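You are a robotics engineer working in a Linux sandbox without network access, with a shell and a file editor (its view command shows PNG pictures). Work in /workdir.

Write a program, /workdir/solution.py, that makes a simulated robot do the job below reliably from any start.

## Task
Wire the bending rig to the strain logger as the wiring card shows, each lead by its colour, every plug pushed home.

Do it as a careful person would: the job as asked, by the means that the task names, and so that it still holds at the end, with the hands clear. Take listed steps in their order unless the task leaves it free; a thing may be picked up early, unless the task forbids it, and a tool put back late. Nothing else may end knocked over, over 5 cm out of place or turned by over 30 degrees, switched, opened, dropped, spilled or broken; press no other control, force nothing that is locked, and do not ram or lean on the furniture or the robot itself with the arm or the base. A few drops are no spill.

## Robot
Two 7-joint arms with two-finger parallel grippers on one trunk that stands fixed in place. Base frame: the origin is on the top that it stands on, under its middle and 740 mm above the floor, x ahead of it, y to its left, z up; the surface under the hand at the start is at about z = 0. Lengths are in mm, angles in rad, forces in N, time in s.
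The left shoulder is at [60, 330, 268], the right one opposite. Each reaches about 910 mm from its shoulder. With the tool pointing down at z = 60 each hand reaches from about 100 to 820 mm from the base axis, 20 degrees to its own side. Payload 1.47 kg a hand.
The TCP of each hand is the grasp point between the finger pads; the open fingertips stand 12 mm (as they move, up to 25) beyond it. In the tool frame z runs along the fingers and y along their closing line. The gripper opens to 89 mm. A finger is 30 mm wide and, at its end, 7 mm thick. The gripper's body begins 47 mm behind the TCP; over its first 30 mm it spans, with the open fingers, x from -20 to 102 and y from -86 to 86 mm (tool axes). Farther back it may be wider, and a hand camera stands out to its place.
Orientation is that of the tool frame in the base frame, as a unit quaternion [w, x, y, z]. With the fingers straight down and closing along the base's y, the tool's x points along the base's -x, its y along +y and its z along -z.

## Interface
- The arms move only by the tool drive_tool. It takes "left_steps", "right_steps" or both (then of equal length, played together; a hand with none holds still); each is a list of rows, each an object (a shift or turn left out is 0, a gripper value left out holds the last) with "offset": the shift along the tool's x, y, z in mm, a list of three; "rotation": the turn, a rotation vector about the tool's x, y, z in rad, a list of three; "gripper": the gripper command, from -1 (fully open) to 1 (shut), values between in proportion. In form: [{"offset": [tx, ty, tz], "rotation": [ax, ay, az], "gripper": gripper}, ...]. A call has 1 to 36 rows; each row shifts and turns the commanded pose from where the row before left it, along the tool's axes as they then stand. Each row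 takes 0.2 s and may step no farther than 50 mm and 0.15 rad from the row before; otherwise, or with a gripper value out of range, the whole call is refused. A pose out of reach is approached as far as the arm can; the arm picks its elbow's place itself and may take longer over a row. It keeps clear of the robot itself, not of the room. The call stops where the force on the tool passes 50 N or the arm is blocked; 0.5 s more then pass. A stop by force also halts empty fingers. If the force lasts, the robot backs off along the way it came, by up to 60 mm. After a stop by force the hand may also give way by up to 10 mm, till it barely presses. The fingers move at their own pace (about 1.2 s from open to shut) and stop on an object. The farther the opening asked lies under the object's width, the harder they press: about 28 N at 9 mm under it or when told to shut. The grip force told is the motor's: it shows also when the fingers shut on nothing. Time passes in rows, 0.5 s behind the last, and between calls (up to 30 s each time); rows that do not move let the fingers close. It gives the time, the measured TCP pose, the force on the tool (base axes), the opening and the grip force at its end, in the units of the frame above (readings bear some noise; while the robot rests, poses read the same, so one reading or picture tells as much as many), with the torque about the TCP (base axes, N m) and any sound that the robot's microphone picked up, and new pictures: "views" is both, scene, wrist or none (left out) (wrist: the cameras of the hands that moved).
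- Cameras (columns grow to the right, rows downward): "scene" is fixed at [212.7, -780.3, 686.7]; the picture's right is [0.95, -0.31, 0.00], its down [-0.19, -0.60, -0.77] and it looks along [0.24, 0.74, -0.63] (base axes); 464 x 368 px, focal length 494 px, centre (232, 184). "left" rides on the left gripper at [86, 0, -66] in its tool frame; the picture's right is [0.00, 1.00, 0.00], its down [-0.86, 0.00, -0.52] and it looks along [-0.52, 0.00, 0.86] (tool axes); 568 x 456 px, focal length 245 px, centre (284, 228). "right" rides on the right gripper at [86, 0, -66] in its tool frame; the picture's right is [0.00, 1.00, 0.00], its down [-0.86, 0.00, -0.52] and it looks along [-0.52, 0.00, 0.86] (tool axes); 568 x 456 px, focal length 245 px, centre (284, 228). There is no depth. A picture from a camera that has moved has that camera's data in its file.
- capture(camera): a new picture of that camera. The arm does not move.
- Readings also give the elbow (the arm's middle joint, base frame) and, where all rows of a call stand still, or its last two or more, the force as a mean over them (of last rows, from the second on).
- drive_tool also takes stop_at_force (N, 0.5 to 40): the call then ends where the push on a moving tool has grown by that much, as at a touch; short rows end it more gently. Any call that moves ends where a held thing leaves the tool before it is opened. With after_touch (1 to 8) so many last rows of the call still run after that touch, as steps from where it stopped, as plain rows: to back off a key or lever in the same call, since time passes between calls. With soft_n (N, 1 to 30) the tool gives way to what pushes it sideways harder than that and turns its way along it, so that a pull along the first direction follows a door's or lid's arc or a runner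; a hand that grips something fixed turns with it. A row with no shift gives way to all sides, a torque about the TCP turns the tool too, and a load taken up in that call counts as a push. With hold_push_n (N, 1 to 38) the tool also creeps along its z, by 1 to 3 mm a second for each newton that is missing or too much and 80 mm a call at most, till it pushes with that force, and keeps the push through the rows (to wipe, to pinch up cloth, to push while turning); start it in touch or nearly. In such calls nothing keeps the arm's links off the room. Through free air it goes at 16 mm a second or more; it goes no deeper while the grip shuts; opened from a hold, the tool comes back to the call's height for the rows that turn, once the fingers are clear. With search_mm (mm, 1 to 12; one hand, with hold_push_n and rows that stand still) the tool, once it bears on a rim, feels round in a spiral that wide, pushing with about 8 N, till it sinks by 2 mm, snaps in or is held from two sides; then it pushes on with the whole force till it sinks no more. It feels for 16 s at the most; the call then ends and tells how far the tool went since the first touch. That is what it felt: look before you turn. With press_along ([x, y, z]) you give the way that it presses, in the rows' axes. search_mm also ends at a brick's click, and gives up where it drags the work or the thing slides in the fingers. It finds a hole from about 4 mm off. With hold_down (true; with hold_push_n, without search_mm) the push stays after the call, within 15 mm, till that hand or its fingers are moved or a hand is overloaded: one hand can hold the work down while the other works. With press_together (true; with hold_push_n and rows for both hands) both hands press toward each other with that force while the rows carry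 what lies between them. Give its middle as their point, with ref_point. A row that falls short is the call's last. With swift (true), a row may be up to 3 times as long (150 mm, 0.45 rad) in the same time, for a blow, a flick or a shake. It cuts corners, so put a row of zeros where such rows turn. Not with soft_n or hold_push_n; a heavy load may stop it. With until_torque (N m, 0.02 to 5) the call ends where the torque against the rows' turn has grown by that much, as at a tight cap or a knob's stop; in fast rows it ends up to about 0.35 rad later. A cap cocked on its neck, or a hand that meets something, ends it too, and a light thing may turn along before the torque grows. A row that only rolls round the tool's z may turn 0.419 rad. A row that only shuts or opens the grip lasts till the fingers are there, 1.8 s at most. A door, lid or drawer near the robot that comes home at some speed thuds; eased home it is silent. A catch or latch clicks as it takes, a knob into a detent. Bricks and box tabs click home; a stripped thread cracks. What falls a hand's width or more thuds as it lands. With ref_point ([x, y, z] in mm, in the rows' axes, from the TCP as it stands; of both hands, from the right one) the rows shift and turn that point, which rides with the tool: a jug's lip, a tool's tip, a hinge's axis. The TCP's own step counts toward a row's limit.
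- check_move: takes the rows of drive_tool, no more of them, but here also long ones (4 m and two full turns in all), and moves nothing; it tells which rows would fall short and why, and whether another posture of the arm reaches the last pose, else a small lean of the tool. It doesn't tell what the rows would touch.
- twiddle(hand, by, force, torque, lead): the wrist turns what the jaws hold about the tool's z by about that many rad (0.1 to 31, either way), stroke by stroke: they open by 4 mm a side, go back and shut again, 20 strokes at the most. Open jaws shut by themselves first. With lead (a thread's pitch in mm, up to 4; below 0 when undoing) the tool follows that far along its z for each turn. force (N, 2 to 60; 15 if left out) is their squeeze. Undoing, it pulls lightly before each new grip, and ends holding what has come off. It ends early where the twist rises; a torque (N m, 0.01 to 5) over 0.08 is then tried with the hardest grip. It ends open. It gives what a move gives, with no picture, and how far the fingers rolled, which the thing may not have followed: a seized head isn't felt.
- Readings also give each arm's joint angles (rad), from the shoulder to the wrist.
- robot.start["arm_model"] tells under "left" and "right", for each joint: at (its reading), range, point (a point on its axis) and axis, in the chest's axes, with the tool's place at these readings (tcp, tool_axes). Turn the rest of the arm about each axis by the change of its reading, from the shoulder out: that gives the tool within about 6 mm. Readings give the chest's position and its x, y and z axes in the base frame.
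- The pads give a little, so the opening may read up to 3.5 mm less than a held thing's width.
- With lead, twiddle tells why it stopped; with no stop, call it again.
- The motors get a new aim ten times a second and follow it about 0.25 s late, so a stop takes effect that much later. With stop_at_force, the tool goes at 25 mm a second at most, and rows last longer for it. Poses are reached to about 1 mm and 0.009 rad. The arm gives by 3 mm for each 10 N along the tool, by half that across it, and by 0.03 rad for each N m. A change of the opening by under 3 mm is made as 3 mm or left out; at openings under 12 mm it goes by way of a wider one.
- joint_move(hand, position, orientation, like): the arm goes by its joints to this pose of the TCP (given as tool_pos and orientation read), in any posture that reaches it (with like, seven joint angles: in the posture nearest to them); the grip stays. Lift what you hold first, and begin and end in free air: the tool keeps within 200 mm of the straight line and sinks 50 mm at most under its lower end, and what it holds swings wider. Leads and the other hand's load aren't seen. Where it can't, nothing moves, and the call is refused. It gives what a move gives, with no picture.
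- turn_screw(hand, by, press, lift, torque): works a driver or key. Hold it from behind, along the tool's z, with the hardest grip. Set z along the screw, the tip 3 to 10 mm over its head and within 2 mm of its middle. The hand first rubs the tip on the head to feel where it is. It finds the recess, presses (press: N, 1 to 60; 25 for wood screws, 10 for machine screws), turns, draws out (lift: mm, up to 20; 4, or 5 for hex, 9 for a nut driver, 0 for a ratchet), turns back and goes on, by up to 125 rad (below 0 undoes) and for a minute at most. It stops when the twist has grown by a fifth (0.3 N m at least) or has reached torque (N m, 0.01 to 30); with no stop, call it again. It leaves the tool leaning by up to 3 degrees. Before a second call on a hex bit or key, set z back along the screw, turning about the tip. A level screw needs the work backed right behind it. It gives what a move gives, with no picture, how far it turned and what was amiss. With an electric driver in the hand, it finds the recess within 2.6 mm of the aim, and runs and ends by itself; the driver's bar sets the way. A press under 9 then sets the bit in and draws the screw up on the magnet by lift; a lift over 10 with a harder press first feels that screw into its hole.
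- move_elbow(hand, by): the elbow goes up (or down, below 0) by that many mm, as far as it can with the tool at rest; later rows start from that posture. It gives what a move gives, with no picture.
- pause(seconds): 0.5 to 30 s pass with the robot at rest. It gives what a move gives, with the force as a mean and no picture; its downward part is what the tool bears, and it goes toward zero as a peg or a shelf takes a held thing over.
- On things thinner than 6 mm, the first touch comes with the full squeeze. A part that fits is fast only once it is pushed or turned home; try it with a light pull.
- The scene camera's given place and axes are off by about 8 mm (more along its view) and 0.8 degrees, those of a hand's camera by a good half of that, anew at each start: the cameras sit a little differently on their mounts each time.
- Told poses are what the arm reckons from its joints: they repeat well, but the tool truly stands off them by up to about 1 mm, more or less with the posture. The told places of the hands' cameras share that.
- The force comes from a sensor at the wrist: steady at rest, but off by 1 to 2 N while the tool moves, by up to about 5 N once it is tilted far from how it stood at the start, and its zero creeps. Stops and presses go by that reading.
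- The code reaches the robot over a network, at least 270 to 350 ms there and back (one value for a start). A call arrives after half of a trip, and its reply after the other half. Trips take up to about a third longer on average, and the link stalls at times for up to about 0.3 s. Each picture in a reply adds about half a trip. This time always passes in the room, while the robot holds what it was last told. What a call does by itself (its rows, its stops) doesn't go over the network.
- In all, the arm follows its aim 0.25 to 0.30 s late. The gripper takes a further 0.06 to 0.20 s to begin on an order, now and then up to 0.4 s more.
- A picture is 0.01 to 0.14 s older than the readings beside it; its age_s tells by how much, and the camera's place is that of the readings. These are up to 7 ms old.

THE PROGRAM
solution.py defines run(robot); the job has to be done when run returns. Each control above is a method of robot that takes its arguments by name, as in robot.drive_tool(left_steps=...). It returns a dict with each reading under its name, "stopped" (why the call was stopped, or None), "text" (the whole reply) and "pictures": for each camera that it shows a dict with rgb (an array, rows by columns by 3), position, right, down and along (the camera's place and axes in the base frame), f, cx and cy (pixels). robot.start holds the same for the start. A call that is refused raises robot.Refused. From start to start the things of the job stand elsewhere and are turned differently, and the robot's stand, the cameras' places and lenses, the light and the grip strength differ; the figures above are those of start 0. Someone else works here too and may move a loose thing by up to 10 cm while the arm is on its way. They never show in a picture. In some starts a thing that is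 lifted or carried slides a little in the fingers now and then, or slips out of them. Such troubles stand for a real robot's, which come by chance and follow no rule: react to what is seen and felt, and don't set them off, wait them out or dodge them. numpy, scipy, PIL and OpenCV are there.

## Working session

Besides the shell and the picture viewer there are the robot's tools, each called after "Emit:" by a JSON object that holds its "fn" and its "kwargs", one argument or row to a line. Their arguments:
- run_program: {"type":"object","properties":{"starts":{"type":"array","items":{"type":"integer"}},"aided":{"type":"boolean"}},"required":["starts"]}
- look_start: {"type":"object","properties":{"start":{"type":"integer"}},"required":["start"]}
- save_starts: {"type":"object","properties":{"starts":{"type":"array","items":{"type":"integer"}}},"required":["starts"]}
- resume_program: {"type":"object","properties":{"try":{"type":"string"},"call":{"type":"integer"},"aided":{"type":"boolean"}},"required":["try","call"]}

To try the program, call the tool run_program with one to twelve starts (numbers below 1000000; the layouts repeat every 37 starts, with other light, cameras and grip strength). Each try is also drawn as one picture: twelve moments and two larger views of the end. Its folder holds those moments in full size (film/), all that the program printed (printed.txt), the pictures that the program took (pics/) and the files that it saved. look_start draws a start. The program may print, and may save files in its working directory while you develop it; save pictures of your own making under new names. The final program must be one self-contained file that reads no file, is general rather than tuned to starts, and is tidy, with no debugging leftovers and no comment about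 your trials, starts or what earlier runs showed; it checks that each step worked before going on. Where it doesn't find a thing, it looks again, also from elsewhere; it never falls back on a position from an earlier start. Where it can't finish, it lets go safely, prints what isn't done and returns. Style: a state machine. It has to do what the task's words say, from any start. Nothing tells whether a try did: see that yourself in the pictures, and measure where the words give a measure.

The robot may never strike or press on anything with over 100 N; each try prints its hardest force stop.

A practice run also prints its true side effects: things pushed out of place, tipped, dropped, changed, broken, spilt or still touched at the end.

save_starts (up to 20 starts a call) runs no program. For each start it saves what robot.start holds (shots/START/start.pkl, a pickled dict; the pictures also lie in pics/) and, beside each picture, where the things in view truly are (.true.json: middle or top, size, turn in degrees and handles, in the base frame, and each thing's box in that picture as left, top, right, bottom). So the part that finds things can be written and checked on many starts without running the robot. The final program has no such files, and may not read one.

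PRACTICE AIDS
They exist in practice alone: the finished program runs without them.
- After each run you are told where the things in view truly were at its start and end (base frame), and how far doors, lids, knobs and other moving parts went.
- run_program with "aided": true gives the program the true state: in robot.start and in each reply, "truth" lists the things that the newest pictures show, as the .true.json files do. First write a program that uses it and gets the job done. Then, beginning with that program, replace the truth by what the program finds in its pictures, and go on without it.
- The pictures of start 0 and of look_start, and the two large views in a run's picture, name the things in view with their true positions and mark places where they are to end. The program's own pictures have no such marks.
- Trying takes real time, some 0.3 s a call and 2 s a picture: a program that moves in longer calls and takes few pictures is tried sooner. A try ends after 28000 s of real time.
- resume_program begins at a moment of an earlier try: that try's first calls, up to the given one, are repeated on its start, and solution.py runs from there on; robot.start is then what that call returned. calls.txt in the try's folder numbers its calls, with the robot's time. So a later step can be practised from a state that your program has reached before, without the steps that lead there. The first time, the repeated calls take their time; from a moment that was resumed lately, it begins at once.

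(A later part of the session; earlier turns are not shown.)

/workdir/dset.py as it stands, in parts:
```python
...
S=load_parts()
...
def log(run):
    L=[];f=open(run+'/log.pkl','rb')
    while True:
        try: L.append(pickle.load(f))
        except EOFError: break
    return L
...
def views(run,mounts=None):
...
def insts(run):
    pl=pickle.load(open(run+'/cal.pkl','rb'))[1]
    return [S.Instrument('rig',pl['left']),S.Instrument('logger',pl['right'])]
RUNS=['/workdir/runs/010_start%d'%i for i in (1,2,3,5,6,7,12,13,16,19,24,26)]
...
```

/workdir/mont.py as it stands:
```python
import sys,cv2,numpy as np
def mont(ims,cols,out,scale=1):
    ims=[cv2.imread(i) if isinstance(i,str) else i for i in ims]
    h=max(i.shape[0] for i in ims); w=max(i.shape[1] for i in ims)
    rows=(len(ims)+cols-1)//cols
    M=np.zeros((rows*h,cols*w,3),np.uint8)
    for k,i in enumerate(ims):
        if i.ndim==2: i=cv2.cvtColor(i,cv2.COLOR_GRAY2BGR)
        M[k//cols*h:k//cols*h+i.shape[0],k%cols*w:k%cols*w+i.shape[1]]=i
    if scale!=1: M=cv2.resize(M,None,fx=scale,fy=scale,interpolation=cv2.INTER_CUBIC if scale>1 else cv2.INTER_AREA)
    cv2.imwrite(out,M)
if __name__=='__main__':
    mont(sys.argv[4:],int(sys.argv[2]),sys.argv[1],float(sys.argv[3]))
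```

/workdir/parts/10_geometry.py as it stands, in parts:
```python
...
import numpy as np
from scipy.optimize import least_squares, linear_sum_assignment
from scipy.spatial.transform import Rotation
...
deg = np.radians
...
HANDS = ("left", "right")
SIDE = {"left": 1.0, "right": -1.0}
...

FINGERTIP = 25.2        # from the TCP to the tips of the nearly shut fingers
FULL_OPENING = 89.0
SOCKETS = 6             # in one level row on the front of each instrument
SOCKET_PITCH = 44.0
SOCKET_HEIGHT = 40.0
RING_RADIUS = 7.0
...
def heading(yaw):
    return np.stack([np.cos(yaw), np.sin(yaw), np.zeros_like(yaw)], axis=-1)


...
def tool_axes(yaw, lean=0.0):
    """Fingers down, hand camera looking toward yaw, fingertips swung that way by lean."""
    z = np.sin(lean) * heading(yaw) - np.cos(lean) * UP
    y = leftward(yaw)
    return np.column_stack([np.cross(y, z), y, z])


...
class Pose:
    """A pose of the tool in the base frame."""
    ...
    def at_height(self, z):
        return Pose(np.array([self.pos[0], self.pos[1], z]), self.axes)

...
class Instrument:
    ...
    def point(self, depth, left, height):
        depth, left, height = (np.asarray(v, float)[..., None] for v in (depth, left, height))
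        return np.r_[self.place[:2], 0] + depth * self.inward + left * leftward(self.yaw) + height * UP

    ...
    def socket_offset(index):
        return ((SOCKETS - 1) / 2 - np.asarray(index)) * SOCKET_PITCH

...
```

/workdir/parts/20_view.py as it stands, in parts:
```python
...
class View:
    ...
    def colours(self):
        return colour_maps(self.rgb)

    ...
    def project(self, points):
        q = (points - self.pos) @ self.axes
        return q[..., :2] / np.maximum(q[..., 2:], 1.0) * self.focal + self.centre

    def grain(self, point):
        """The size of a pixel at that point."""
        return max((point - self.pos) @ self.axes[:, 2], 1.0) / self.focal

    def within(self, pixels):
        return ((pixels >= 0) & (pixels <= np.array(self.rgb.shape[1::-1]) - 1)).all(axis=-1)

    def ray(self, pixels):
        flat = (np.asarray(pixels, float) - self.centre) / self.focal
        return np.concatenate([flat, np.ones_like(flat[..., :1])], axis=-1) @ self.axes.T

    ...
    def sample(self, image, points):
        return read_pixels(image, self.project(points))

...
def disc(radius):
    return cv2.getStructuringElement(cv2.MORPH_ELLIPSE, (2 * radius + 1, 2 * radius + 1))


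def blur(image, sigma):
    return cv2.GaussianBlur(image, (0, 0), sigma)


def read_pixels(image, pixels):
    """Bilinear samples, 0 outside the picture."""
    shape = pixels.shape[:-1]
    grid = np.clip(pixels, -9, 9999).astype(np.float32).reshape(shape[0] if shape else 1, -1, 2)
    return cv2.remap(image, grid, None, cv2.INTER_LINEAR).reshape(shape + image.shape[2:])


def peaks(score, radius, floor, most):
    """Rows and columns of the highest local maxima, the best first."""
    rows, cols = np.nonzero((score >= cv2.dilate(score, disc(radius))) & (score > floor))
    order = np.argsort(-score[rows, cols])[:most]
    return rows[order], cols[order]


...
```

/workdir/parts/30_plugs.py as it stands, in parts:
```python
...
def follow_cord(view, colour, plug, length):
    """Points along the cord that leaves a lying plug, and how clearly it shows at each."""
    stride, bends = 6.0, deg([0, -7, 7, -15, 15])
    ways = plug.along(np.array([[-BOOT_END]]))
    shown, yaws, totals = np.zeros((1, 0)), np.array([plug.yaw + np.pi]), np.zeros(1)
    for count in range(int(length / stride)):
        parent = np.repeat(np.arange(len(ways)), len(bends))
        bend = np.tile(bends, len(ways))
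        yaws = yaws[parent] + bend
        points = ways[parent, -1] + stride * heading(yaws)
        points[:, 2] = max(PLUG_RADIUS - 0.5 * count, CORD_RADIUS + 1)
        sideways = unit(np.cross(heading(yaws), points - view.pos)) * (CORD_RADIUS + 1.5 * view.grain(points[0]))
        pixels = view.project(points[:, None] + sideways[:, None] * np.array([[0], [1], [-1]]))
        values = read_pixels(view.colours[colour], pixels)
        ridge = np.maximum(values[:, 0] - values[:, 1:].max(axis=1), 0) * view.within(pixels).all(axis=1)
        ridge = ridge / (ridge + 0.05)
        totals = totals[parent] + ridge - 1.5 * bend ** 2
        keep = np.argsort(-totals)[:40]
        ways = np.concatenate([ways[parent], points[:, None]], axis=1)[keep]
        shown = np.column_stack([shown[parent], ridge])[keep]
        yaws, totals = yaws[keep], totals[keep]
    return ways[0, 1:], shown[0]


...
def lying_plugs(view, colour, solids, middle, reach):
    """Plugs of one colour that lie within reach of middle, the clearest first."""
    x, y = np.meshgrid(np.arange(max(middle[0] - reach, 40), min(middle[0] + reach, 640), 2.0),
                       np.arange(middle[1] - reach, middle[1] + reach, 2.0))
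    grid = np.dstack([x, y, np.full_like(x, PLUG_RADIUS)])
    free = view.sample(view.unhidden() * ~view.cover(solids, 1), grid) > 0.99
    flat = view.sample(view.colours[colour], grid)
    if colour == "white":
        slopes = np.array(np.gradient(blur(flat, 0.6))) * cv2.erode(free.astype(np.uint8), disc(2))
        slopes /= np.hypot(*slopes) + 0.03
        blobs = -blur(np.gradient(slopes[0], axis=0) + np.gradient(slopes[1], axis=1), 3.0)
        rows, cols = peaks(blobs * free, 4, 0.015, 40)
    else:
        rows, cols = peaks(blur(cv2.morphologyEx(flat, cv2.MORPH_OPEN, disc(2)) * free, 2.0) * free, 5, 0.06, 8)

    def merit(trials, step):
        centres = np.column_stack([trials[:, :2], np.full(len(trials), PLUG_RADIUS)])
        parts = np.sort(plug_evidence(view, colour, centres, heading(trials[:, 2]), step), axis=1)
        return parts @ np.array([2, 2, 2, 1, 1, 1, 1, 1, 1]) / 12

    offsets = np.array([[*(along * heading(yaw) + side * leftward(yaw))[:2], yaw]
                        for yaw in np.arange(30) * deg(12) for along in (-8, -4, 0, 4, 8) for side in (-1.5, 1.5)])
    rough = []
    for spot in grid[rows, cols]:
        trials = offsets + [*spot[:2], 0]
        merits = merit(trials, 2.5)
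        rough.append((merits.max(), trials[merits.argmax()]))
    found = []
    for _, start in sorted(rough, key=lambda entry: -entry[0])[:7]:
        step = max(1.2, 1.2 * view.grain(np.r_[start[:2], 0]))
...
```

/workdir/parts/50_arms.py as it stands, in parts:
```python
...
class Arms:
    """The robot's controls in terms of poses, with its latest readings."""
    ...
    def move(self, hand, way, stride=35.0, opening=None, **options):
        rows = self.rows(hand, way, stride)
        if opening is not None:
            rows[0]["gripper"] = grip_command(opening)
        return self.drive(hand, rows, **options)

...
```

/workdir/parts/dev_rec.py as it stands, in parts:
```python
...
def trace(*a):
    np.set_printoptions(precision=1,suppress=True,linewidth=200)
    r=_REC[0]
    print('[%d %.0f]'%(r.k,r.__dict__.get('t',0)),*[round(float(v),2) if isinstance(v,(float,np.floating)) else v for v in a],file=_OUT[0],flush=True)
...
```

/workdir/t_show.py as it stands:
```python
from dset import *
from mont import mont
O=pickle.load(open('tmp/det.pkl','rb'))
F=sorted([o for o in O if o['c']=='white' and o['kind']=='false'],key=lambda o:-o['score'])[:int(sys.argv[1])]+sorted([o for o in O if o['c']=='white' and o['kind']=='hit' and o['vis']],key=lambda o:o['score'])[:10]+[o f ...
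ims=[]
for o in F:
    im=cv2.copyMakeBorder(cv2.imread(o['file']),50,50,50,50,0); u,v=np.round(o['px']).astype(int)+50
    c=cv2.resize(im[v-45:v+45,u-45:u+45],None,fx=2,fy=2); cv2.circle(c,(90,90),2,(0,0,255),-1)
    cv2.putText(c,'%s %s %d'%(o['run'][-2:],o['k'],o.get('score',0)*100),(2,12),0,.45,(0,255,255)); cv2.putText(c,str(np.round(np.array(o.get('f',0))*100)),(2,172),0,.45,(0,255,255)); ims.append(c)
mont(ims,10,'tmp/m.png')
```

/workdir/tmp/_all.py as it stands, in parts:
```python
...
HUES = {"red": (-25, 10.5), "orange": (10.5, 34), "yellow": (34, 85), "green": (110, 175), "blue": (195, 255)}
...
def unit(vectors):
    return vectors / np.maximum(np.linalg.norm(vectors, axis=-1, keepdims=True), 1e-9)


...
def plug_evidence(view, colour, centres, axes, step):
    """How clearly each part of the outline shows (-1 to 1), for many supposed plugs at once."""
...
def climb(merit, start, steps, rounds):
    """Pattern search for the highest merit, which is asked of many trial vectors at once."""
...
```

View /workdir/tmp/m.png

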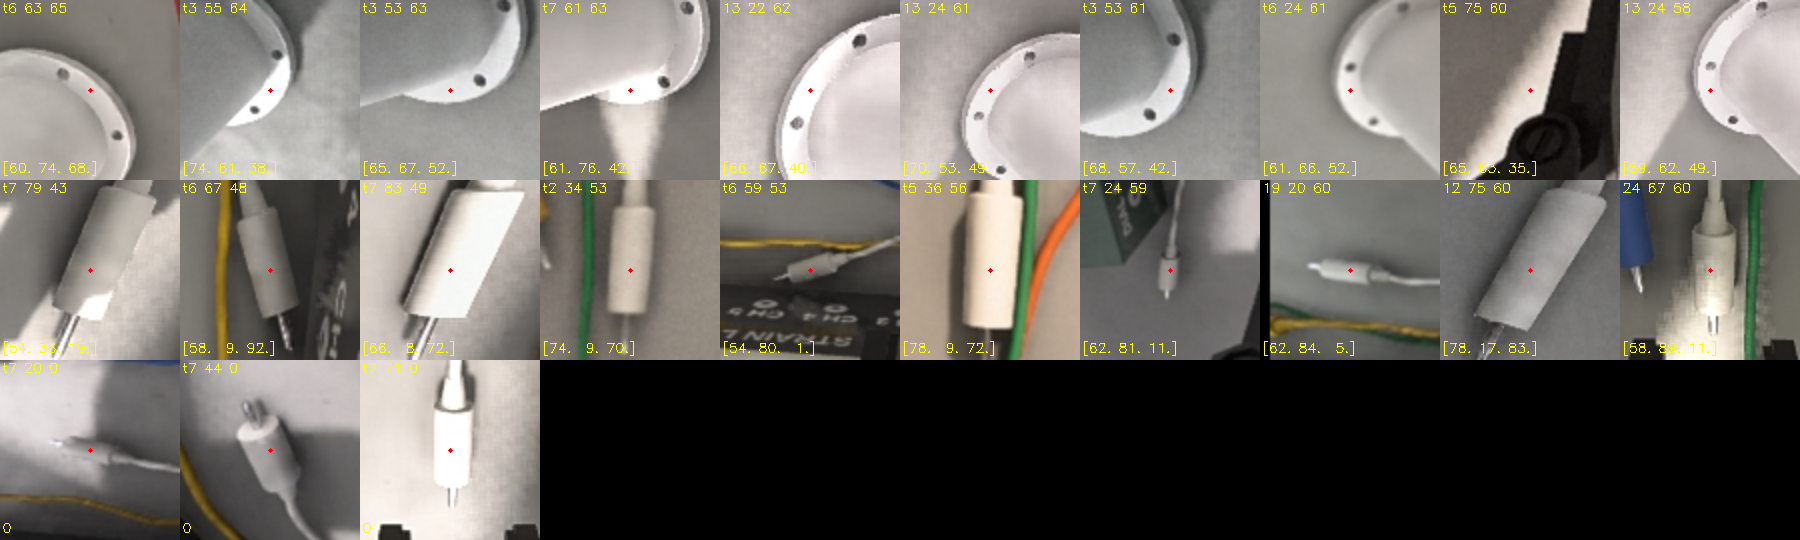

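```bash
cd /workdir && python3 - <<'E'
from dset import *
from mont import mont
V=views(RUNS[5]); ims=[]
print({k:v for k,v in log(RUNS[5])[0][2]['arm_model']['left'].items()})
for r in RUNS[:6]:
    s=log(r)[0][2]; print(s['chest position'] if 'chest position' in s else list(s), s.get('chest axes',[0])[0])
for d in V:
    if d['k'] in (20,71,79,24):
        v=d['view']; t=min([t for t in d['truth'] if t['name']=='white plug'],key=lambda t:abs(t['centre'][1]-v.pos[1])); p=np.array(t['centre'])
        yaw=np.radians(np.sign(p[1])*90+(t['yaw']+90)%180-90)
        step=max(1.2,1.2*v.grain(p))
        f=lambda T,st=step:S.plug_evidence(v,'white',np.c_[T[:,:2],np.full(len(T),7)],S.heading(T[:,2]),st)
        b,sc=S.climb(lambda T:f(T).mean(1),np.r_[(p-1.5*S.heading(yaw))[:2],yaw],(1,1,.05),12)
        print(d['k'],p,b,f(b[None])*100,f(b[None],2.5)*100)
        u,w=np.round(v.project(p)).astype(int); m=v.colours['white'][max(w-45,0):w+45,max(u-45,0):u+45]
        ims.append(cv2.resize(cv2.normalize(m,None,0,255,cv2.NORM_MINMAX).astype(np.uint8),None,fx=4,fy=4,interpolation=0))
mont(ims,4,'tmp/m.png')
E
```

```text
{'at': [1.46363, -0.65153, -0.84038, 2.11482, -0.47054, 1.5036, -2.37086], 'range': [[-3.05433, 3.05433], [-2.02458, 2.05949], [-3.05433, 3.05433], [-0.05236, 3.15905], [-3.05433, 3.05433], [-1.65806, 3.10669], [-3.05433, 3.05433]], 'point': [[60.0, 330.0, 0.0], [60.0, 330.0, 0.0], [41.0, 506.7, 233.0], [82.8, 483.2, 254.3], [355.7, 267.1, 300.8], [355.7, 267.1, 300.8], [410.4, 214.1, 203.9]], 'axis': [[0.0, 0.0, -1.0], [0.9943, 0.107, 0.0], [0.0649, -0.603, -0.7951], [0.6, 0.6603, -0.4517], [-0.7159, 0.6952, 0.0654], [0.6967, 0.7174, 0.0007], [-0.0018, 0.0008, 1.0]], 'slides': [False, False, False, False, False, False, False], 'tcp': [410.7, 213.9, 54.1], 'tool_axes':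 [[-1.0, 0.0, -0.0018], [0.0, 1.0, -0.0008], [0.0018, -0.0008, -1.0]]}
[-0.1, -0.1, 268.0] [1.0, -0.0004, 0.0]
[-0.1, 0.0, 268.2] [1.0, -0.0004, 0.0]
[0.1, -0.0, 268.1] [1.0, -0.0004, 0.0]
[-0.1, 0.2, 268.1] [1.0, -0.0004, 0.0]
[0.0, 0.1, 267.8] [1.0, -0.0004, 0.0]
[-0.1, -0.1, 268.0] [1.0, -0.0004, 0.0]
20 [496. 413.   7.] [497.4 412.    1.3] [[73.5 77.  68.8 77.4 59.4 61.1 79.2 81.3 81.5]] [[76.9 79.4 72.7 79.1 68.9 59.3 79.2 81.3 81.5]]
24 [496. 413.   7.] [498.7 410.2   1.3] [[76.1 69.7 69.2 35.6 63.8 -1.  73.5 69.9 69.1]] [[78.5 73.1 74.3 35.7 67.5 -2.4 73.5 69.9 69.1]]
71 [ 373. -103.    7.] [ 374.3 -100.5   -1.8] [[79.3 66.  76.1 74.6 63.5 67.4 74.5 79.7 62. ]] [[78.2 71.1 78.2 72.  66.8 78.4 74.5 79.7 62. ]]
79 [ 373. -103.    7.] [376.4 -99.5  -1.7] [[23.  53.6 13.7 62.2 70.  72.  36.2 81.  74.7]] [[ 23.4  78.  -50.   80.5  66.1  79.2  36.2  81.   74.7]]
```

View /workdir/tmp/m.png

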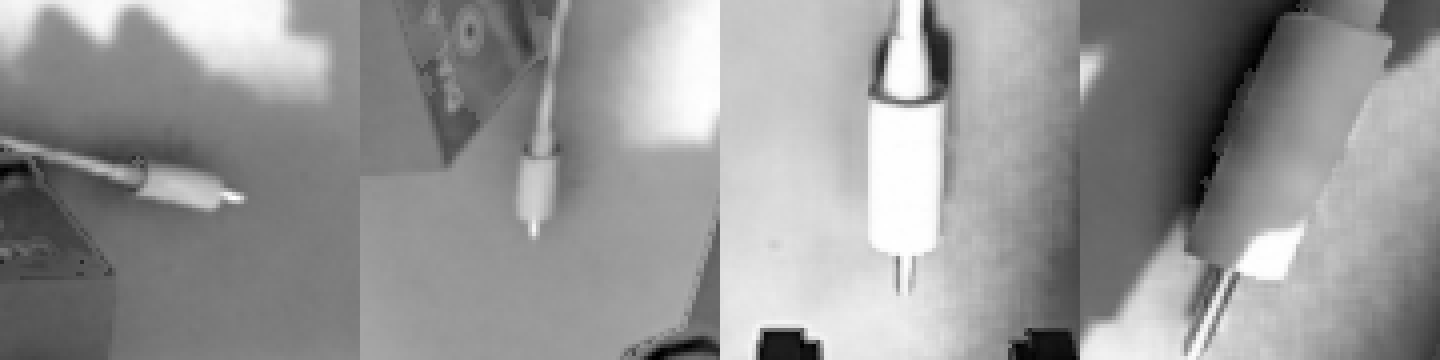

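```bash
cd /workdir && python3 - <<'E'
s=open('parts/30_plugs.py').read()
s=s.replace("np.gradient(slopes[1], axis=1), 3.0)","np.gradient(slopes[1], axis=1), 2.0)").replace("peaks(blobs * free, 4, 0.015, 40)","peaks(blobs * free, 3, 0.02, 50)")
s=s.replace("for along in (-8, -4, 0, 4, 8) for side","for along in (-10, -5, 0, 5, 10) for side")
s=s.replace('''    flat = view.sample(view.colours[colour], grid)
''','''    free &= np.hypot(x - SHOULDER[0], np.abs(y) - SHOULDER[1]) > FOOT_RADIUS
    flat = view.sample(view.colours[colour], grid)
''')
s=s.replace('''        ridge = np.maximum(values[:, 0] - values[:, 1:].max(axis=1), 0) * view.within(pixels).all(axis=1)
        ridge = ridge / (ridge + 0.05)
''','''        ridge = np.maximum(values[:, 0] - values[:, 1:].max(axis=1), 0)
        ridge = np.where(view.within(pixels).all(axis=1), ridge / (ridge + 0.05), 0.3)
''')
open('parts/30_plugs.py','w').write(s)
s=open('parts/10_geometry.py').read()
s=s.replace('''FINGERTIP = 25.2''','''SHOULDER = (60.0, 330.0)
FOOT_RADIUS = 72.0      # of the column under each shoulder
FINGERTIP = 25.2''')
open('parts/10_geometry.py','w').write(s)
E
python3 t_det.py | sed 's/array//g' | grep -A2 -E "^white" ; python3 t_show.py 10; python3 - <<'E'
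from dset import *
from mont import mont
ims=[]
for r in RUNS[::2]:
    V=views(r)
    ims+=[cv2.imread(v['file'])[::-1,::-1] for v in V if v['tag']=='card']
mont(ims,4,'tmp/m2.png',0.8)
E
```

```text
white hits 173 wrongdir 0 miss 1 score [46.9 61.8 68.7 79.1] false [57.3 56.5 55.7 55.2 54.7 53.7 52.3 52.3] dt 0.16
    survey ('ea', ([-3.2, -0.8, -0.1,  1. ,  8.3])) ('el', ([-2.1, -1.3, -0.3,  1. ,  1.6])) ('ey', ([-2.7, -1. , -0.2,  0.9,  4.6])) ('score', ([61.7, 73.8, 79.3, 82.9, 85.1]))
    close ('ea', ([-1.6, -0.4,  0.2,  1. ,  3.4])) ('el', ([-1.8, -0.7, -0.1,  0.8,  1.7])) ('ey', ([-2.3, -1.3, -0.1,  0.8,  5.2])) ('score', ([62.7, 72. , 81.2, 83.7, 85.8]))
```

View /workdir/tmp/m2.png

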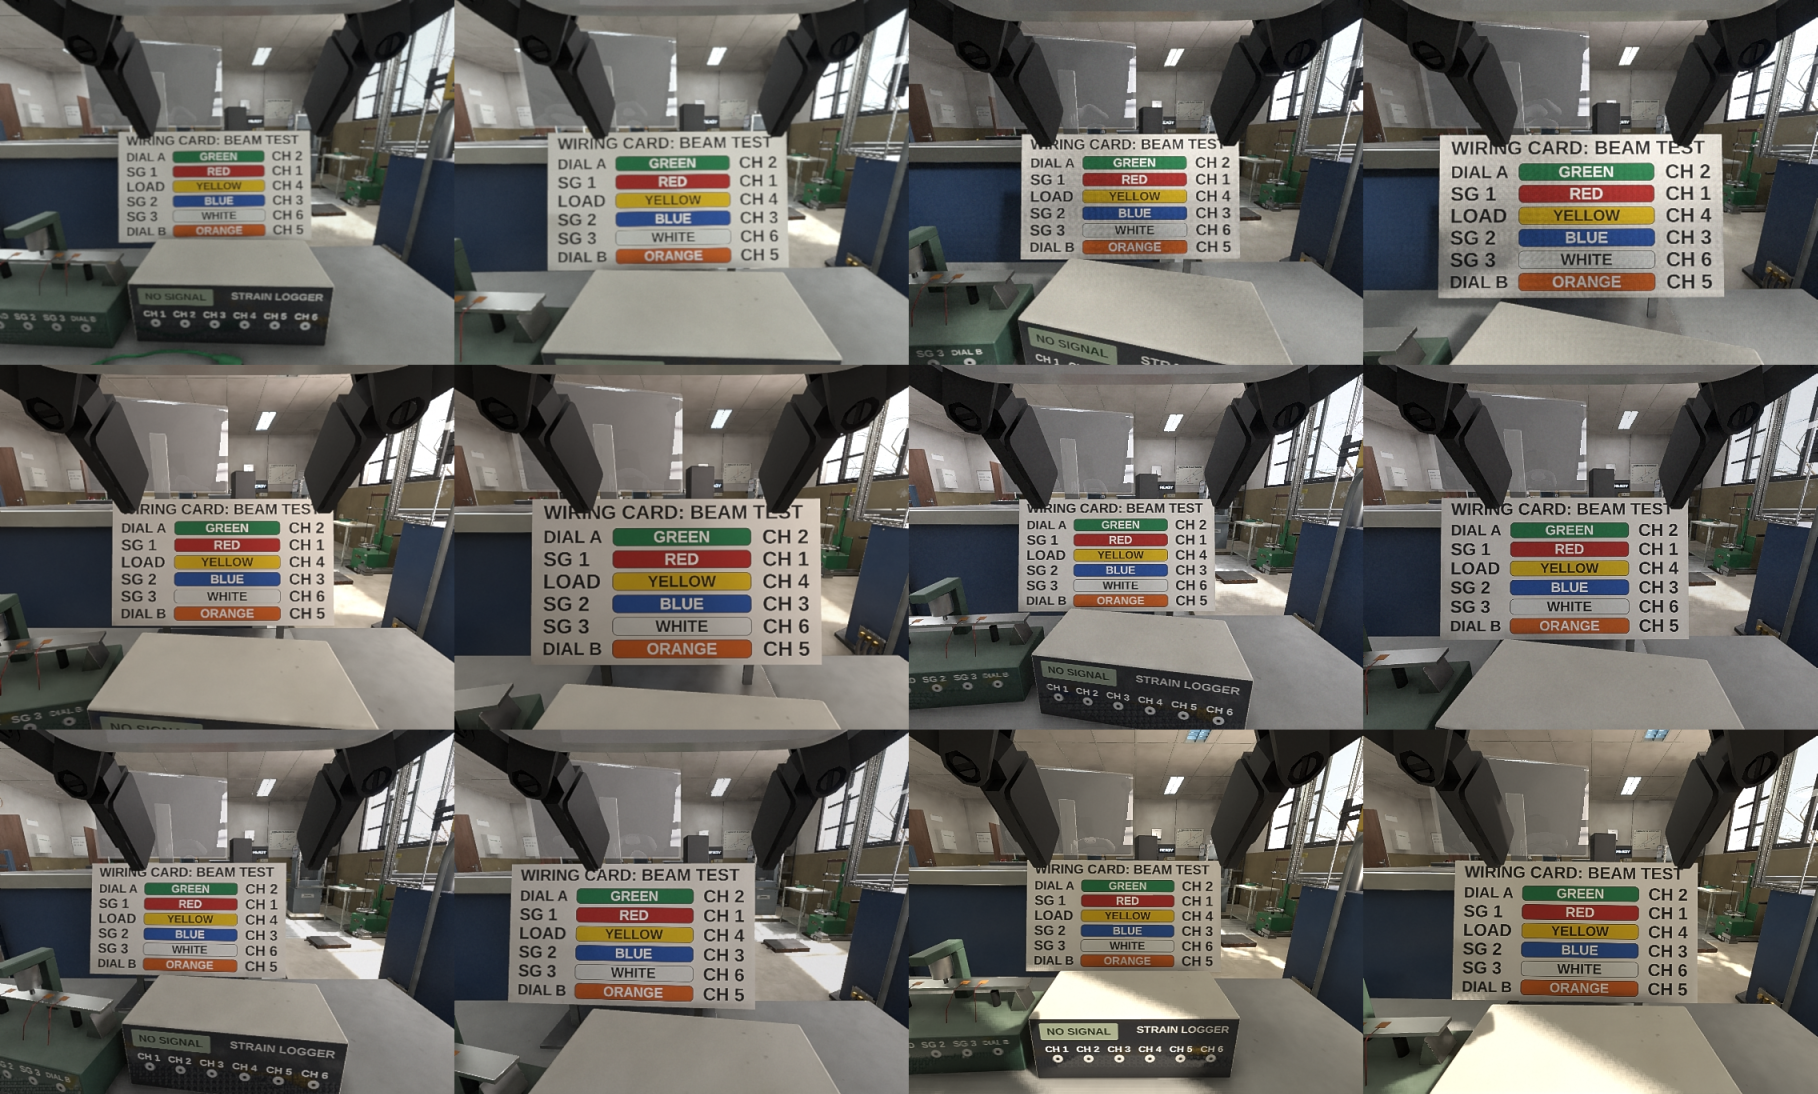

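```bash
cd /workdir && cat > parts/40_card.py <<'E'


# ---------------------------------------------------------------- the wiring card

BAR_LENGTH = 203.0      # each row: the rig's label, a bar in the lead's colour, the logger's label
ROW_PITCH = 32.7
LABEL_SPAN = {"rig": (-199.0, -105.0), "logger": (106.0, 199.0)}


def colour_bars(view, colour):
    """Long level patches of a colour, each as the pixels of its left and right end."""
    mask = cv2.morphologyEx((view.colours[colour] > 0.15).astype(np.uint8), cv2.MORPH_CLOSE, disc(1))
    bars = []
    for outline in cv2.findContours(mask, cv2.RETR_LIST, cv2.CHAIN_APPROX_NONE)[0]:
        centre, size, angle = cv2.minAreaRect(outline)
        length, width = max(size) + 1, min(size) + 1
        way = heading(deg(angle if size[0] > size[1] else angle + 90))[:2]
        filled = cv2.contourArea(cv2.convexHull(outline)) / max(size[0] * size[1], 1)
        if length > 60 and 5 < length / width < 13 and filled > 0.85 and abs(way[0]) > 0.85:
            ends = centre + np.outer([0.5, -0.5], way * length)
            bars.append(ends[np.argsort(-view.ray(ends)[:, 1])])
    return bars


def card_layouts(view):
    """Ways to read the bars in view as the card: (colour of each row, homography from card to picture)."""
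    for bars in itertools.product(*(colour_bars(view, colour) for colour in HUES)):
        bars = np.array(bars)
        span = (bars[:, 1] - bars[:, 0]).mean(axis=0)
        drop = bars.mean(axis=1) @ np.array([-span[1], span[0]]) / (span @ span) * BAR_LENGTH / ROW_PITCH
        order = np.argsort(drop)
        rows = np.zeros(len(bars), int)
        rows[order[1:]] = np.cumsum(np.round(np.diff(drop[order])))
        if len(set(rows)) < len(rows):
            continue
        for first in range(SOCKETS - rows.max()):
            on_card = np.array([(side * BAR_LENGTH / 2, (first + row) * ROW_PITCH) for row in rows for side in (-1, 1)])
            mapping = cv2.findHomography(on_card, bars.reshape(-1, 2))[0]
            if mapping is not None and np.abs(cv2.perspectiveTransform(on_card[None], mapping)
                                              - bars.reshape(-1, 2)).max() < 3:
                colour_at = dict(zip(first + rows, HUES))
                yield [colour_at.get(row, "white") for row in range(SOCKETS)], mapping


def lettering(bright):
    """Bright print, cut to its own bounds and brought to one size, as a unit vector."""
    ink = cv2.morphologyEx(bright, cv2.MORPH_TOPHAT, disc(len(bright) // 6))
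    ink = np.clip(ink / (np.percentile(ink, 95) + 1e-6), 0, 1)

    def bounds(profile):
        inked = np.flatnonzero(profile >= 0.45 * profile.max())
        return slice(inked[0], inked[-1] + 1)

    ink = ink[bounds(np.percentile(ink, 80, axis=1))]
    ink = ink[:, bounds(np.percentile(ink, 90, axis=0))]
    ink = blur(cv2.resize(ink, (96, 28), interpolation=cv2.INTER_AREA), 1.3)
    return unit((ink - blur(ink, 8)).ravel())


def card_labels(view, mapping, kind):
    across, down = np.meshgrid(np.arange(*LABEL_SPAN[kind], 0.4), np.arange(-14.0, 14.0, 0.4))
    dark = -np.log(view.rgb.mean(axis=2) + 30)
    return np.array([lettering(read_pixels(dark, cv2.perspectiveTransform(np.dstack([across, down + row * ROW_PITCH]),
                                                                          mapping)))
                     for row in range(SOCKETS)])


def socket_labels(views, instrument):
    """The print over each socket, as the mean of the views that show it whole."""
    right, down = np.meshgrid(np.arange(-21.6, 21.7, 0.2), np.arange(-8.5, 8.5, 0.2))
    sums = np.zeros((SOCKETS, *right.shape), np.float32)
    for view in views:
        bright, unhidden = np.log(view.rgb.min(axis=2) + 60), view.unhidden(0)
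        for index in range(SOCKETS):
            points = instrument.point(0, instrument.socket_offset(index) - right, LABEL_HEIGHT - down)
            if view.sample(unhidden, points).min() > 0.99:
                frame = view.project(points[[0, 0, -1, -1], [0, -1, -1, 0]]).astype(np.float32)
                sums[index] += view.sample(bright, points) * (cv2.contourArea(frame) / 1000) ** 2
    return np.array([lettering(patch) for patch in sums])


def pair_labels(on_card, on_instrument):
    """For each row of the card its socket, and by how much that beats every other pairing."""
    likeness = on_card @ on_instrument.T
    pairings = np.array(list(itertools.permutations(range(SOCKETS))))
    fits = likeness[np.arange(SOCKETS), pairings]
    best, second = np.argsort(-fits.sum(axis=1))[:2]
    return pairings[best], (fits[best].sum() - fits[second].sum()) * (fits[best].min() > 0.5)


def read_card(view, labels):
    """The wiring as {colour: {kind: socket}}, and how sure the reading is (0 if there is none)."""
    wiring, sureness = None, 0.0
    for colours, mapping in card_layouts(view):
        paired = {kind: pair_labels(card_labels(view, mapping, kind), labels[kind]) for kind in labels}
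        margin = min(margin for _, margin in paired.values())
        if margin > sureness:
            sureness = margin
            wiring = {colour: {kind: int(paired[kind][0][row]) for kind in paired} for row, colour in enumerate(colours)}
    return wiring, sureness
E
sed -i 's/^SOCKET_HEIGHT = 40.0/SOCKET_HEIGHT = 40.0\nLABEL_HEIGHT = 57.0/; s/least_squares, linear_sum_assignment/least_squares/' parts/10_geometry.py
cat > t_card.py <<'E'
from dset import *
from mont import mont
TRUE=dict(green=(0,1),red=(1,0),yellow=(2,3),blue=(3,2),white=(4,5),orange=(5,4)); ims=[]
for r in RUNS:
    V=views(r); I=insts(r)
    lab={i.kind:S.socket_labels([d['view'] for d in V if d['tag']=='cal' and d['hand']==h],i) for h,i in zip(S.HANDS,I)}
    for d in V:
        if d['tag']=='card':
            w,s=S.read_card(d['view'],lab); L=list(S.card_layouts(d['view']))
            cl={k:S.card_labels(d['view'],L[0][1],k) for k in lab} if L else None
            print(r[-7:],len(L),w and all((w[c]['rig'],w[c]['logger'])==TRUE[c] for c in TRUE),'%.2f'%s,cl and [(cl[k]@lab[k].T).max(1).min().round(2).item() for k in lab])
    ims.append(np.hstack([np.clip(128+2500*x.reshape(-1,96),0,255).astype(np.uint8) for k in lab for x in (lab[k],cl[k])]))
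mont(ims,4,'tmp/m.png')
E
python3 t_card.py | cut -c1-70
```

```text
_start1 0 None 0.00 None
_start1 1 True 0.07 [0.6200000047683716, 0.75]
_start2 1 None 0.00 [0.4000000059604645, 0.8199999928474426]
_start2 1 None 0.00 [0.4399999976158142, 0.7799999713897705]
_start3 1 True 0.05 [0.5400000214576721, 0.8700000047683716]
_start3 1 True 0.05 [0.6600000262260437, 0.8199999928474426]
_start5 1 True 0.05 [0.5199999809265137, 0.8299999833106995]
_start5 1 True 0.06 [0.5899999737739563, 0.8999999761581421]
_start6 1 True 0.07 [0.5299999713897705, 0.8500000238418579]
_start6 1 None 0.00 [0.47999998927116394, 0.8199999928474426]
_start7 1 True 0.08 [0.699999988079071, 0.9399999976158142]
_start7 1 None 0.00 [0.47999998927116394, 0.9200000166893005]
start12 1 True 0.06 [0.5099999904632568, 0.9399999976158142]
start12 1 None 0.00 [0.3700000047683716, 0.949999988079071]
start13 1 True 0.06 [0.5199999809265137, 0.8299999833106995]
start13 1 True 0.07 [0.7300000190734863, 0.8399999737739563]
start16 1 None 0.00 [0.4099999964237213, 0.8999999761581421]
start16 1 None 0.00 [0.4000000059604645, 0.8700000047683716]
start19 1 None 0.00 [0.4300000071525574, 0.8399999737739563]
start19 1 None 0.00 [0.28999999165534973, 0.8199999928474426]
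start24 1 False 0.01 [0.5400000214576721, 0.8299999833106995]
start24 1 None 0.00 [0.5099999904632568, 0.8799999952316284]
start26 1 True 0.08 [0.6499999761581421, 0.8299999833106995]
start26 1 None 0.00 [0.25, 0.9100000262260437]
```

View /workdir/tmp/m.png

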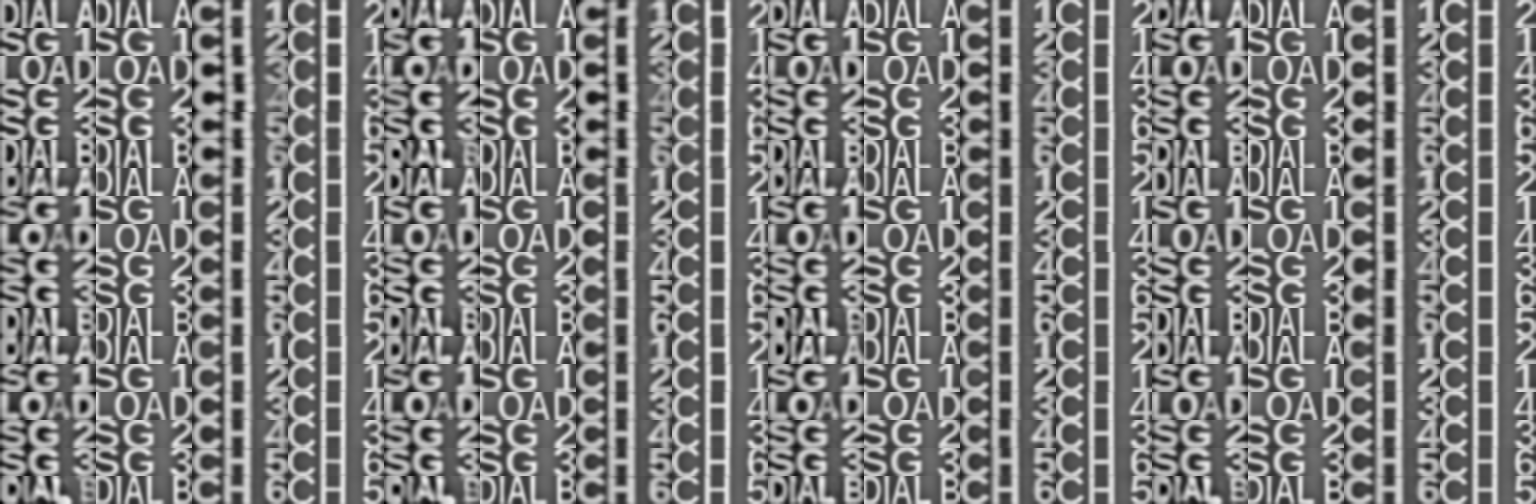

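```bash
cd /workdir && python3 - <<'E'
from dset import *
from mont import mont
ims=[]
for r in RUNS[::4]:
    V=views(r); I=insts(r); v=V[-1]['view']; c,H=next(S.card_layouts(v))
    a,d=np.meshgrid(np.arange(-250,250.),np.arange(-50,200.))
    im=S.read_pixels(v.rgb,cv2.perspectiveTransform(np.dstack([a,d]),H))[...,::-1].astype(np.uint8).copy()
    for x in range(0,500,10): im[-8 if x%50 else -16:,x]=(0,0,255)
    rows=[im]
    for h,i in zip(S.HANDS,I):
        v=[d['view'] for d in V if d['tag']=='cal' and d['hand']==h][1]
        a,z=np.meshgrid(150-np.arange(500)*.6,80-np.arange(80)*.6); f=v.sample(v.rgb,i.point(0,a,z))[...,::-1].astype(np.uint8).copy()
        for zz in (65.5,48.5): f[int((80-zz)/.6),::4]=(0,0,255)
        rows.append(f)
    ims.append(np.vstack(rows))
mont(ims,3,'tmp/m.png')
E
```

```text
(no output)
```

View /workdir/tmp/m.png

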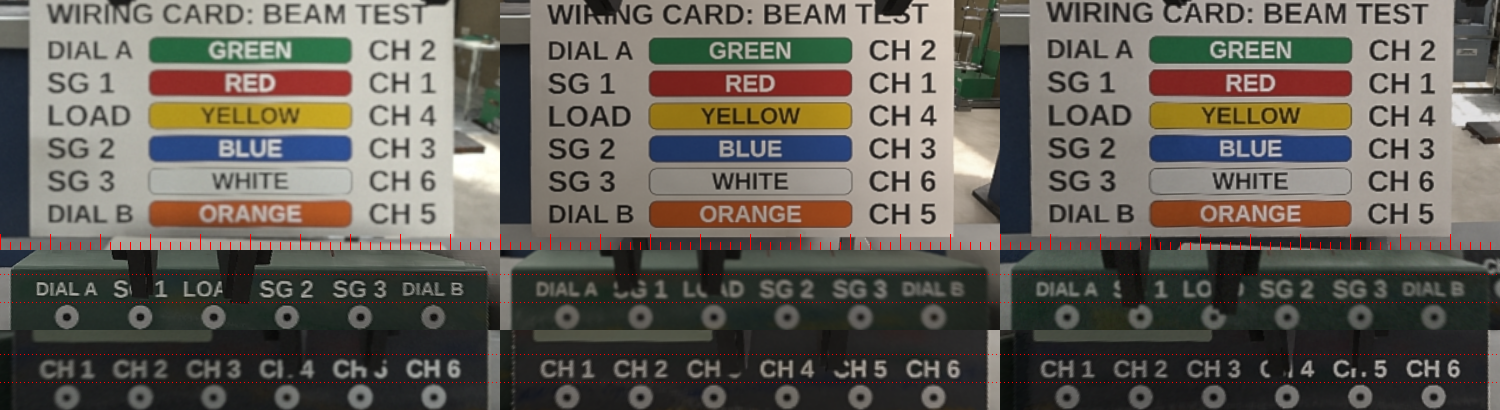

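```bash
cd /workdir && python3 - <<'E'
s=open('parts/40_card.py').read()
s=s.replace('{"rig": (-199.0, -105.0), "logger": (106.0, 199.0)}','{"rig": (-212.0, -109.0), "logger": (109.0, 195.0)}')
s=s.replace('''    """Bright print, cut to its own bounds and brought to one size, as a unit vector."""''','''    """Bright print, cut to its own bounds and brought to one size."""''')
a=s.index('    def bounds(profile)'); b=s.index('def card_labels')
s=s[:a]+'''    def bounds(profile):
        return np.flatnonzero(profile >= 0.45 * profile.max())[[0, -1]]

    top, bottom = bounds(np.percentile(ink, 80, axis=1))
    left, right = bounds(np.percentile(ink[top:bottom + 1], 90, axis=0))
    frame = np.meshgrid(left + (right - left) * np.linspace(-0.09, 1.09, 112),
                        top + (bottom - top) * np.linspace(-0.25, 1.25, 40))
    return blur(read_pixels(ink, np.dstack(frame)), 1.2)


def likeness(one, other):
    """How alike two letterings are; each piece may sit a little off."""
    return np.mean([cv2.matchTemplate(one[:, start:start + 34], other[2:-2, start + 3:start + 31],
                                      cv2.TM_CCOEFF_NORMED).max() for start in (0, 26, 52, 78)])


'''+s[b:]
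s=s.replace('''    likeness = on_card @ on_instrument.T
''','''    alike = np.array([[likeness(one, other) for other in on_instrument] for one in on_card])
''').replace("fits = likeness[","fits = alike[")
open('parts/40_card.py','w').write(s)
s=open('t_card.py').read()
s=s.replace("[(cl[k]@lab[k].T).max(1).min().round(2).item() for k in lab]","[(int(100*np.array([[S.likeness(a,b) for b in lab[k]] for a in cl[k]]).max(1).min()),int(100*S.pair_labels(cl[k],lab[k])[1])) for k in lab]").replace("128+2500*x.reshape(-1,96)","255*x.reshape(-1,112)")
open('t_card.py','w').write(s)
E
python3 t_card.py | cut -c1-70
```

```text
_start1 0 None 0.00 None
_start1 1 True 0.04 [(95, 9), (89, 4)]
_start2 1 True 0.04 [(87, 8), (91, 4)]
_start2 1 True 0.04 [(84, 8), (88, 4)]
_start3 1 True 0.04 [(90, 8), (93, 3)]
_start3 1 True 0.04 [(89, 8), (90, 4)]
_start5 1 True 0.04 [(91, 8), (95, 3)]
_start5 1 True 0.04 [(87, 8), (94, 3)]
_start6 1 True 0.04 [(83, 7), (92, 3)]
_start6 1 True 0.03 [(82, 8), (86, 3)]
_start7 1 True 0.04 [(90, 7), (96, 3)]
_start7 1 True 0.04 [(88, 8), (95, 4)]
start12 1 True 0.04 [(87, 9), (96, 4)]
start12 1 True 0.04 [(86, 7), (96, 3)]
start13 1 True 0.02 [(93, 9), (91, 2)]
start13 1 True 0.04 [(93, 9), (90, 4)]
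start16 1 True 0.05 [(86, 7), (94, 4)]
start16 1 True 0.04 [(84, 8), (92, 3)]
start19 1 True 0.04 [(86, 8), (94, 3)]
start19 1 True 0.03 [(85, 8), (91, 3)]
start24 1 True 0.03 [(87, 2), (95, 3)]
start24 1 True 0.04 [(87, 8), (95, 3)]
start26 1 True 0.05 [(89, 8), (95, 5)]
start26 1 True 0.05 [(88, 8), (95, 5)]
```

```bash
cd /workdir && sed -i 's/fits\[best\].min() > 0.5/fits[best].min() > 0.65/' parts/40_card.py
cat > parts/dev_reach.py <<'E'


def run(robot):
    arms=Arms(robot)
    def P(x,y,z,yaw,lean): return Pose(np.array([x,y,z],float),tool_axes(deg(yaw),deg(lean)))
    for h in HANDS: arms.move(h,[P(340,SIDE[h]*230,250,0,0)],opening=24)
    seen=set()
    for h in HANDS:
        s=SIDE[h]
        for yaw in (90,0):
            print(h,'yaw',yaw)
            for x in (130,160,190,220,250):
                line=''
                for y in (-150,0,100,170,220,270,330,390,450,500):
                    g=P(x,s*y,26,s*yaw,4)
                    rows=arms.rows(h,[g.at_height(150),g],500,1.5)
                    r=robot.check_move(**{h+'_steps':rows}); t=r['text']
                    ok='every row is in reach' in t
                    line+=' .' if ok else ' X'
                    key=''.join(c for c in t if c.isalpha())[:200]
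                    if key not in seen: seen.add(key); trace(h,x,y,yaw,{k:v for k,v in r.items()})
                print(x,line)
E
cat parts/10_geometry.py parts/50_arms.py parts/dev_reach.py parts/dev_rec.py > solution.py
```

```text
(no output)
```

Emit:
{"fn": "run_program", "kwargs": {
  "starts": [0],
  "aided": true
}}

```text
start 0: the program ran to its end; ended at 71 s after 202 calls; force stops 0; side effects: none; picture: runs/011_start0/film.png
truly, at the start (base frame, mm): green lead middle [332.0, 32.0, 3.0]; green plug middle [333.0, 297.0, 7.0], turned 0.0 degrees; green plug middle [332.0, -233.0, 7.0], turned -1.0 degrees; red lead middle [221.0, 2.0, 3.0]; red plug middle [225.0, 267.0, 7.0], turned -1.0 degrees; red plug middle [219.0, -263.0, 7.0], turned -2.0 degrees; yellow lead middle [411.0, 5.0, 3.0]; yellow plug middle [422.0, 270.0, 7.0], turned 178.0 degrees; yellow plug middle [403.0, -260.0, 7.0], turned -2.0 degrees; blue lead middle [306.0, -39.0, 3.0]; blue plug middle [309.0, 226.0, 7.0], turned -1.0 degrees; blue plug middle [301.0, -304.0, 7.0], turned 179.0 degrees; white lead middle [372.0, -27.0, 3.0]; white plug middle [372.0, 238.0, 7.0], turned -179.0 degrees; white plug middle [371.0, -292.0, 7.0], turned -180.0 degrees; orange lead middle [261.0, -12.0, 3.0]
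truly, at the end (base frame, mm): green lead middle [332.0, 32.0, 3.0]; green plug middle [333.0, 297.0, 7.0], turned 0.0 degrees; green plug middle [332.0, -233.0, 7.0], turned -1.0 degrees; red lead middle [221.0, 2.0, 3.0]; red plug middle [225.0, 267.0, 7.0], turned -1.0 degrees; red plug middle [219.0, -263.0, 7.0], turned -2.0 degrees; yellow lead middle [411.0, 5.0, 3.0]; yellow plug middle [422.0, 270.0, 7.0], turned 178.0 degrees; yellow plug middle [403.0, -260.0, 7.0], turned -2.0 degrees; blue lead middle [306.0, -39.0, 3.0]; blue plug middle [309.0, 226.0, 7.0], turned -1.0 degrees; blue plug middle [301.0, -304.0, 7.0], turned 179.0 degrees; white lead middle [372.0, -27.0, 3.0]; white plug middle [372.0, 238.0, 7.0], turned -179.0 degrees; white plug middle [371.0, -292.0, 7.0], turned -180.0 degrees; orange lead middle [261.0, -12.0, 3.0]
left yaw 90
130  . . . . X X X X X X
160  . . . . X X X X X .
190  . . . . . X X X X .
220  . . . . . . X X . .
250  . . . . . . . . . .
left yaw 0
130  . X . X X X X X X X
160  . . . . X X X X X X
190  . . . . X X X X X X
220  . . . . . X X X . X
250  . . . . . . X . . .
right yaw 90
130  . . . . X X X X X X
160  . . . . X X X X X .
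190  . . . . . X X X X .
220  . . . . . . X X . .
250  . . . . . . . . . .
right yaw 0
130  . X . X X X X X X X
160  . . . . X X X X X X
190  . . . . X X X X X X
220  . . . . . X X X . X
250  . . . . . . X . . .
```

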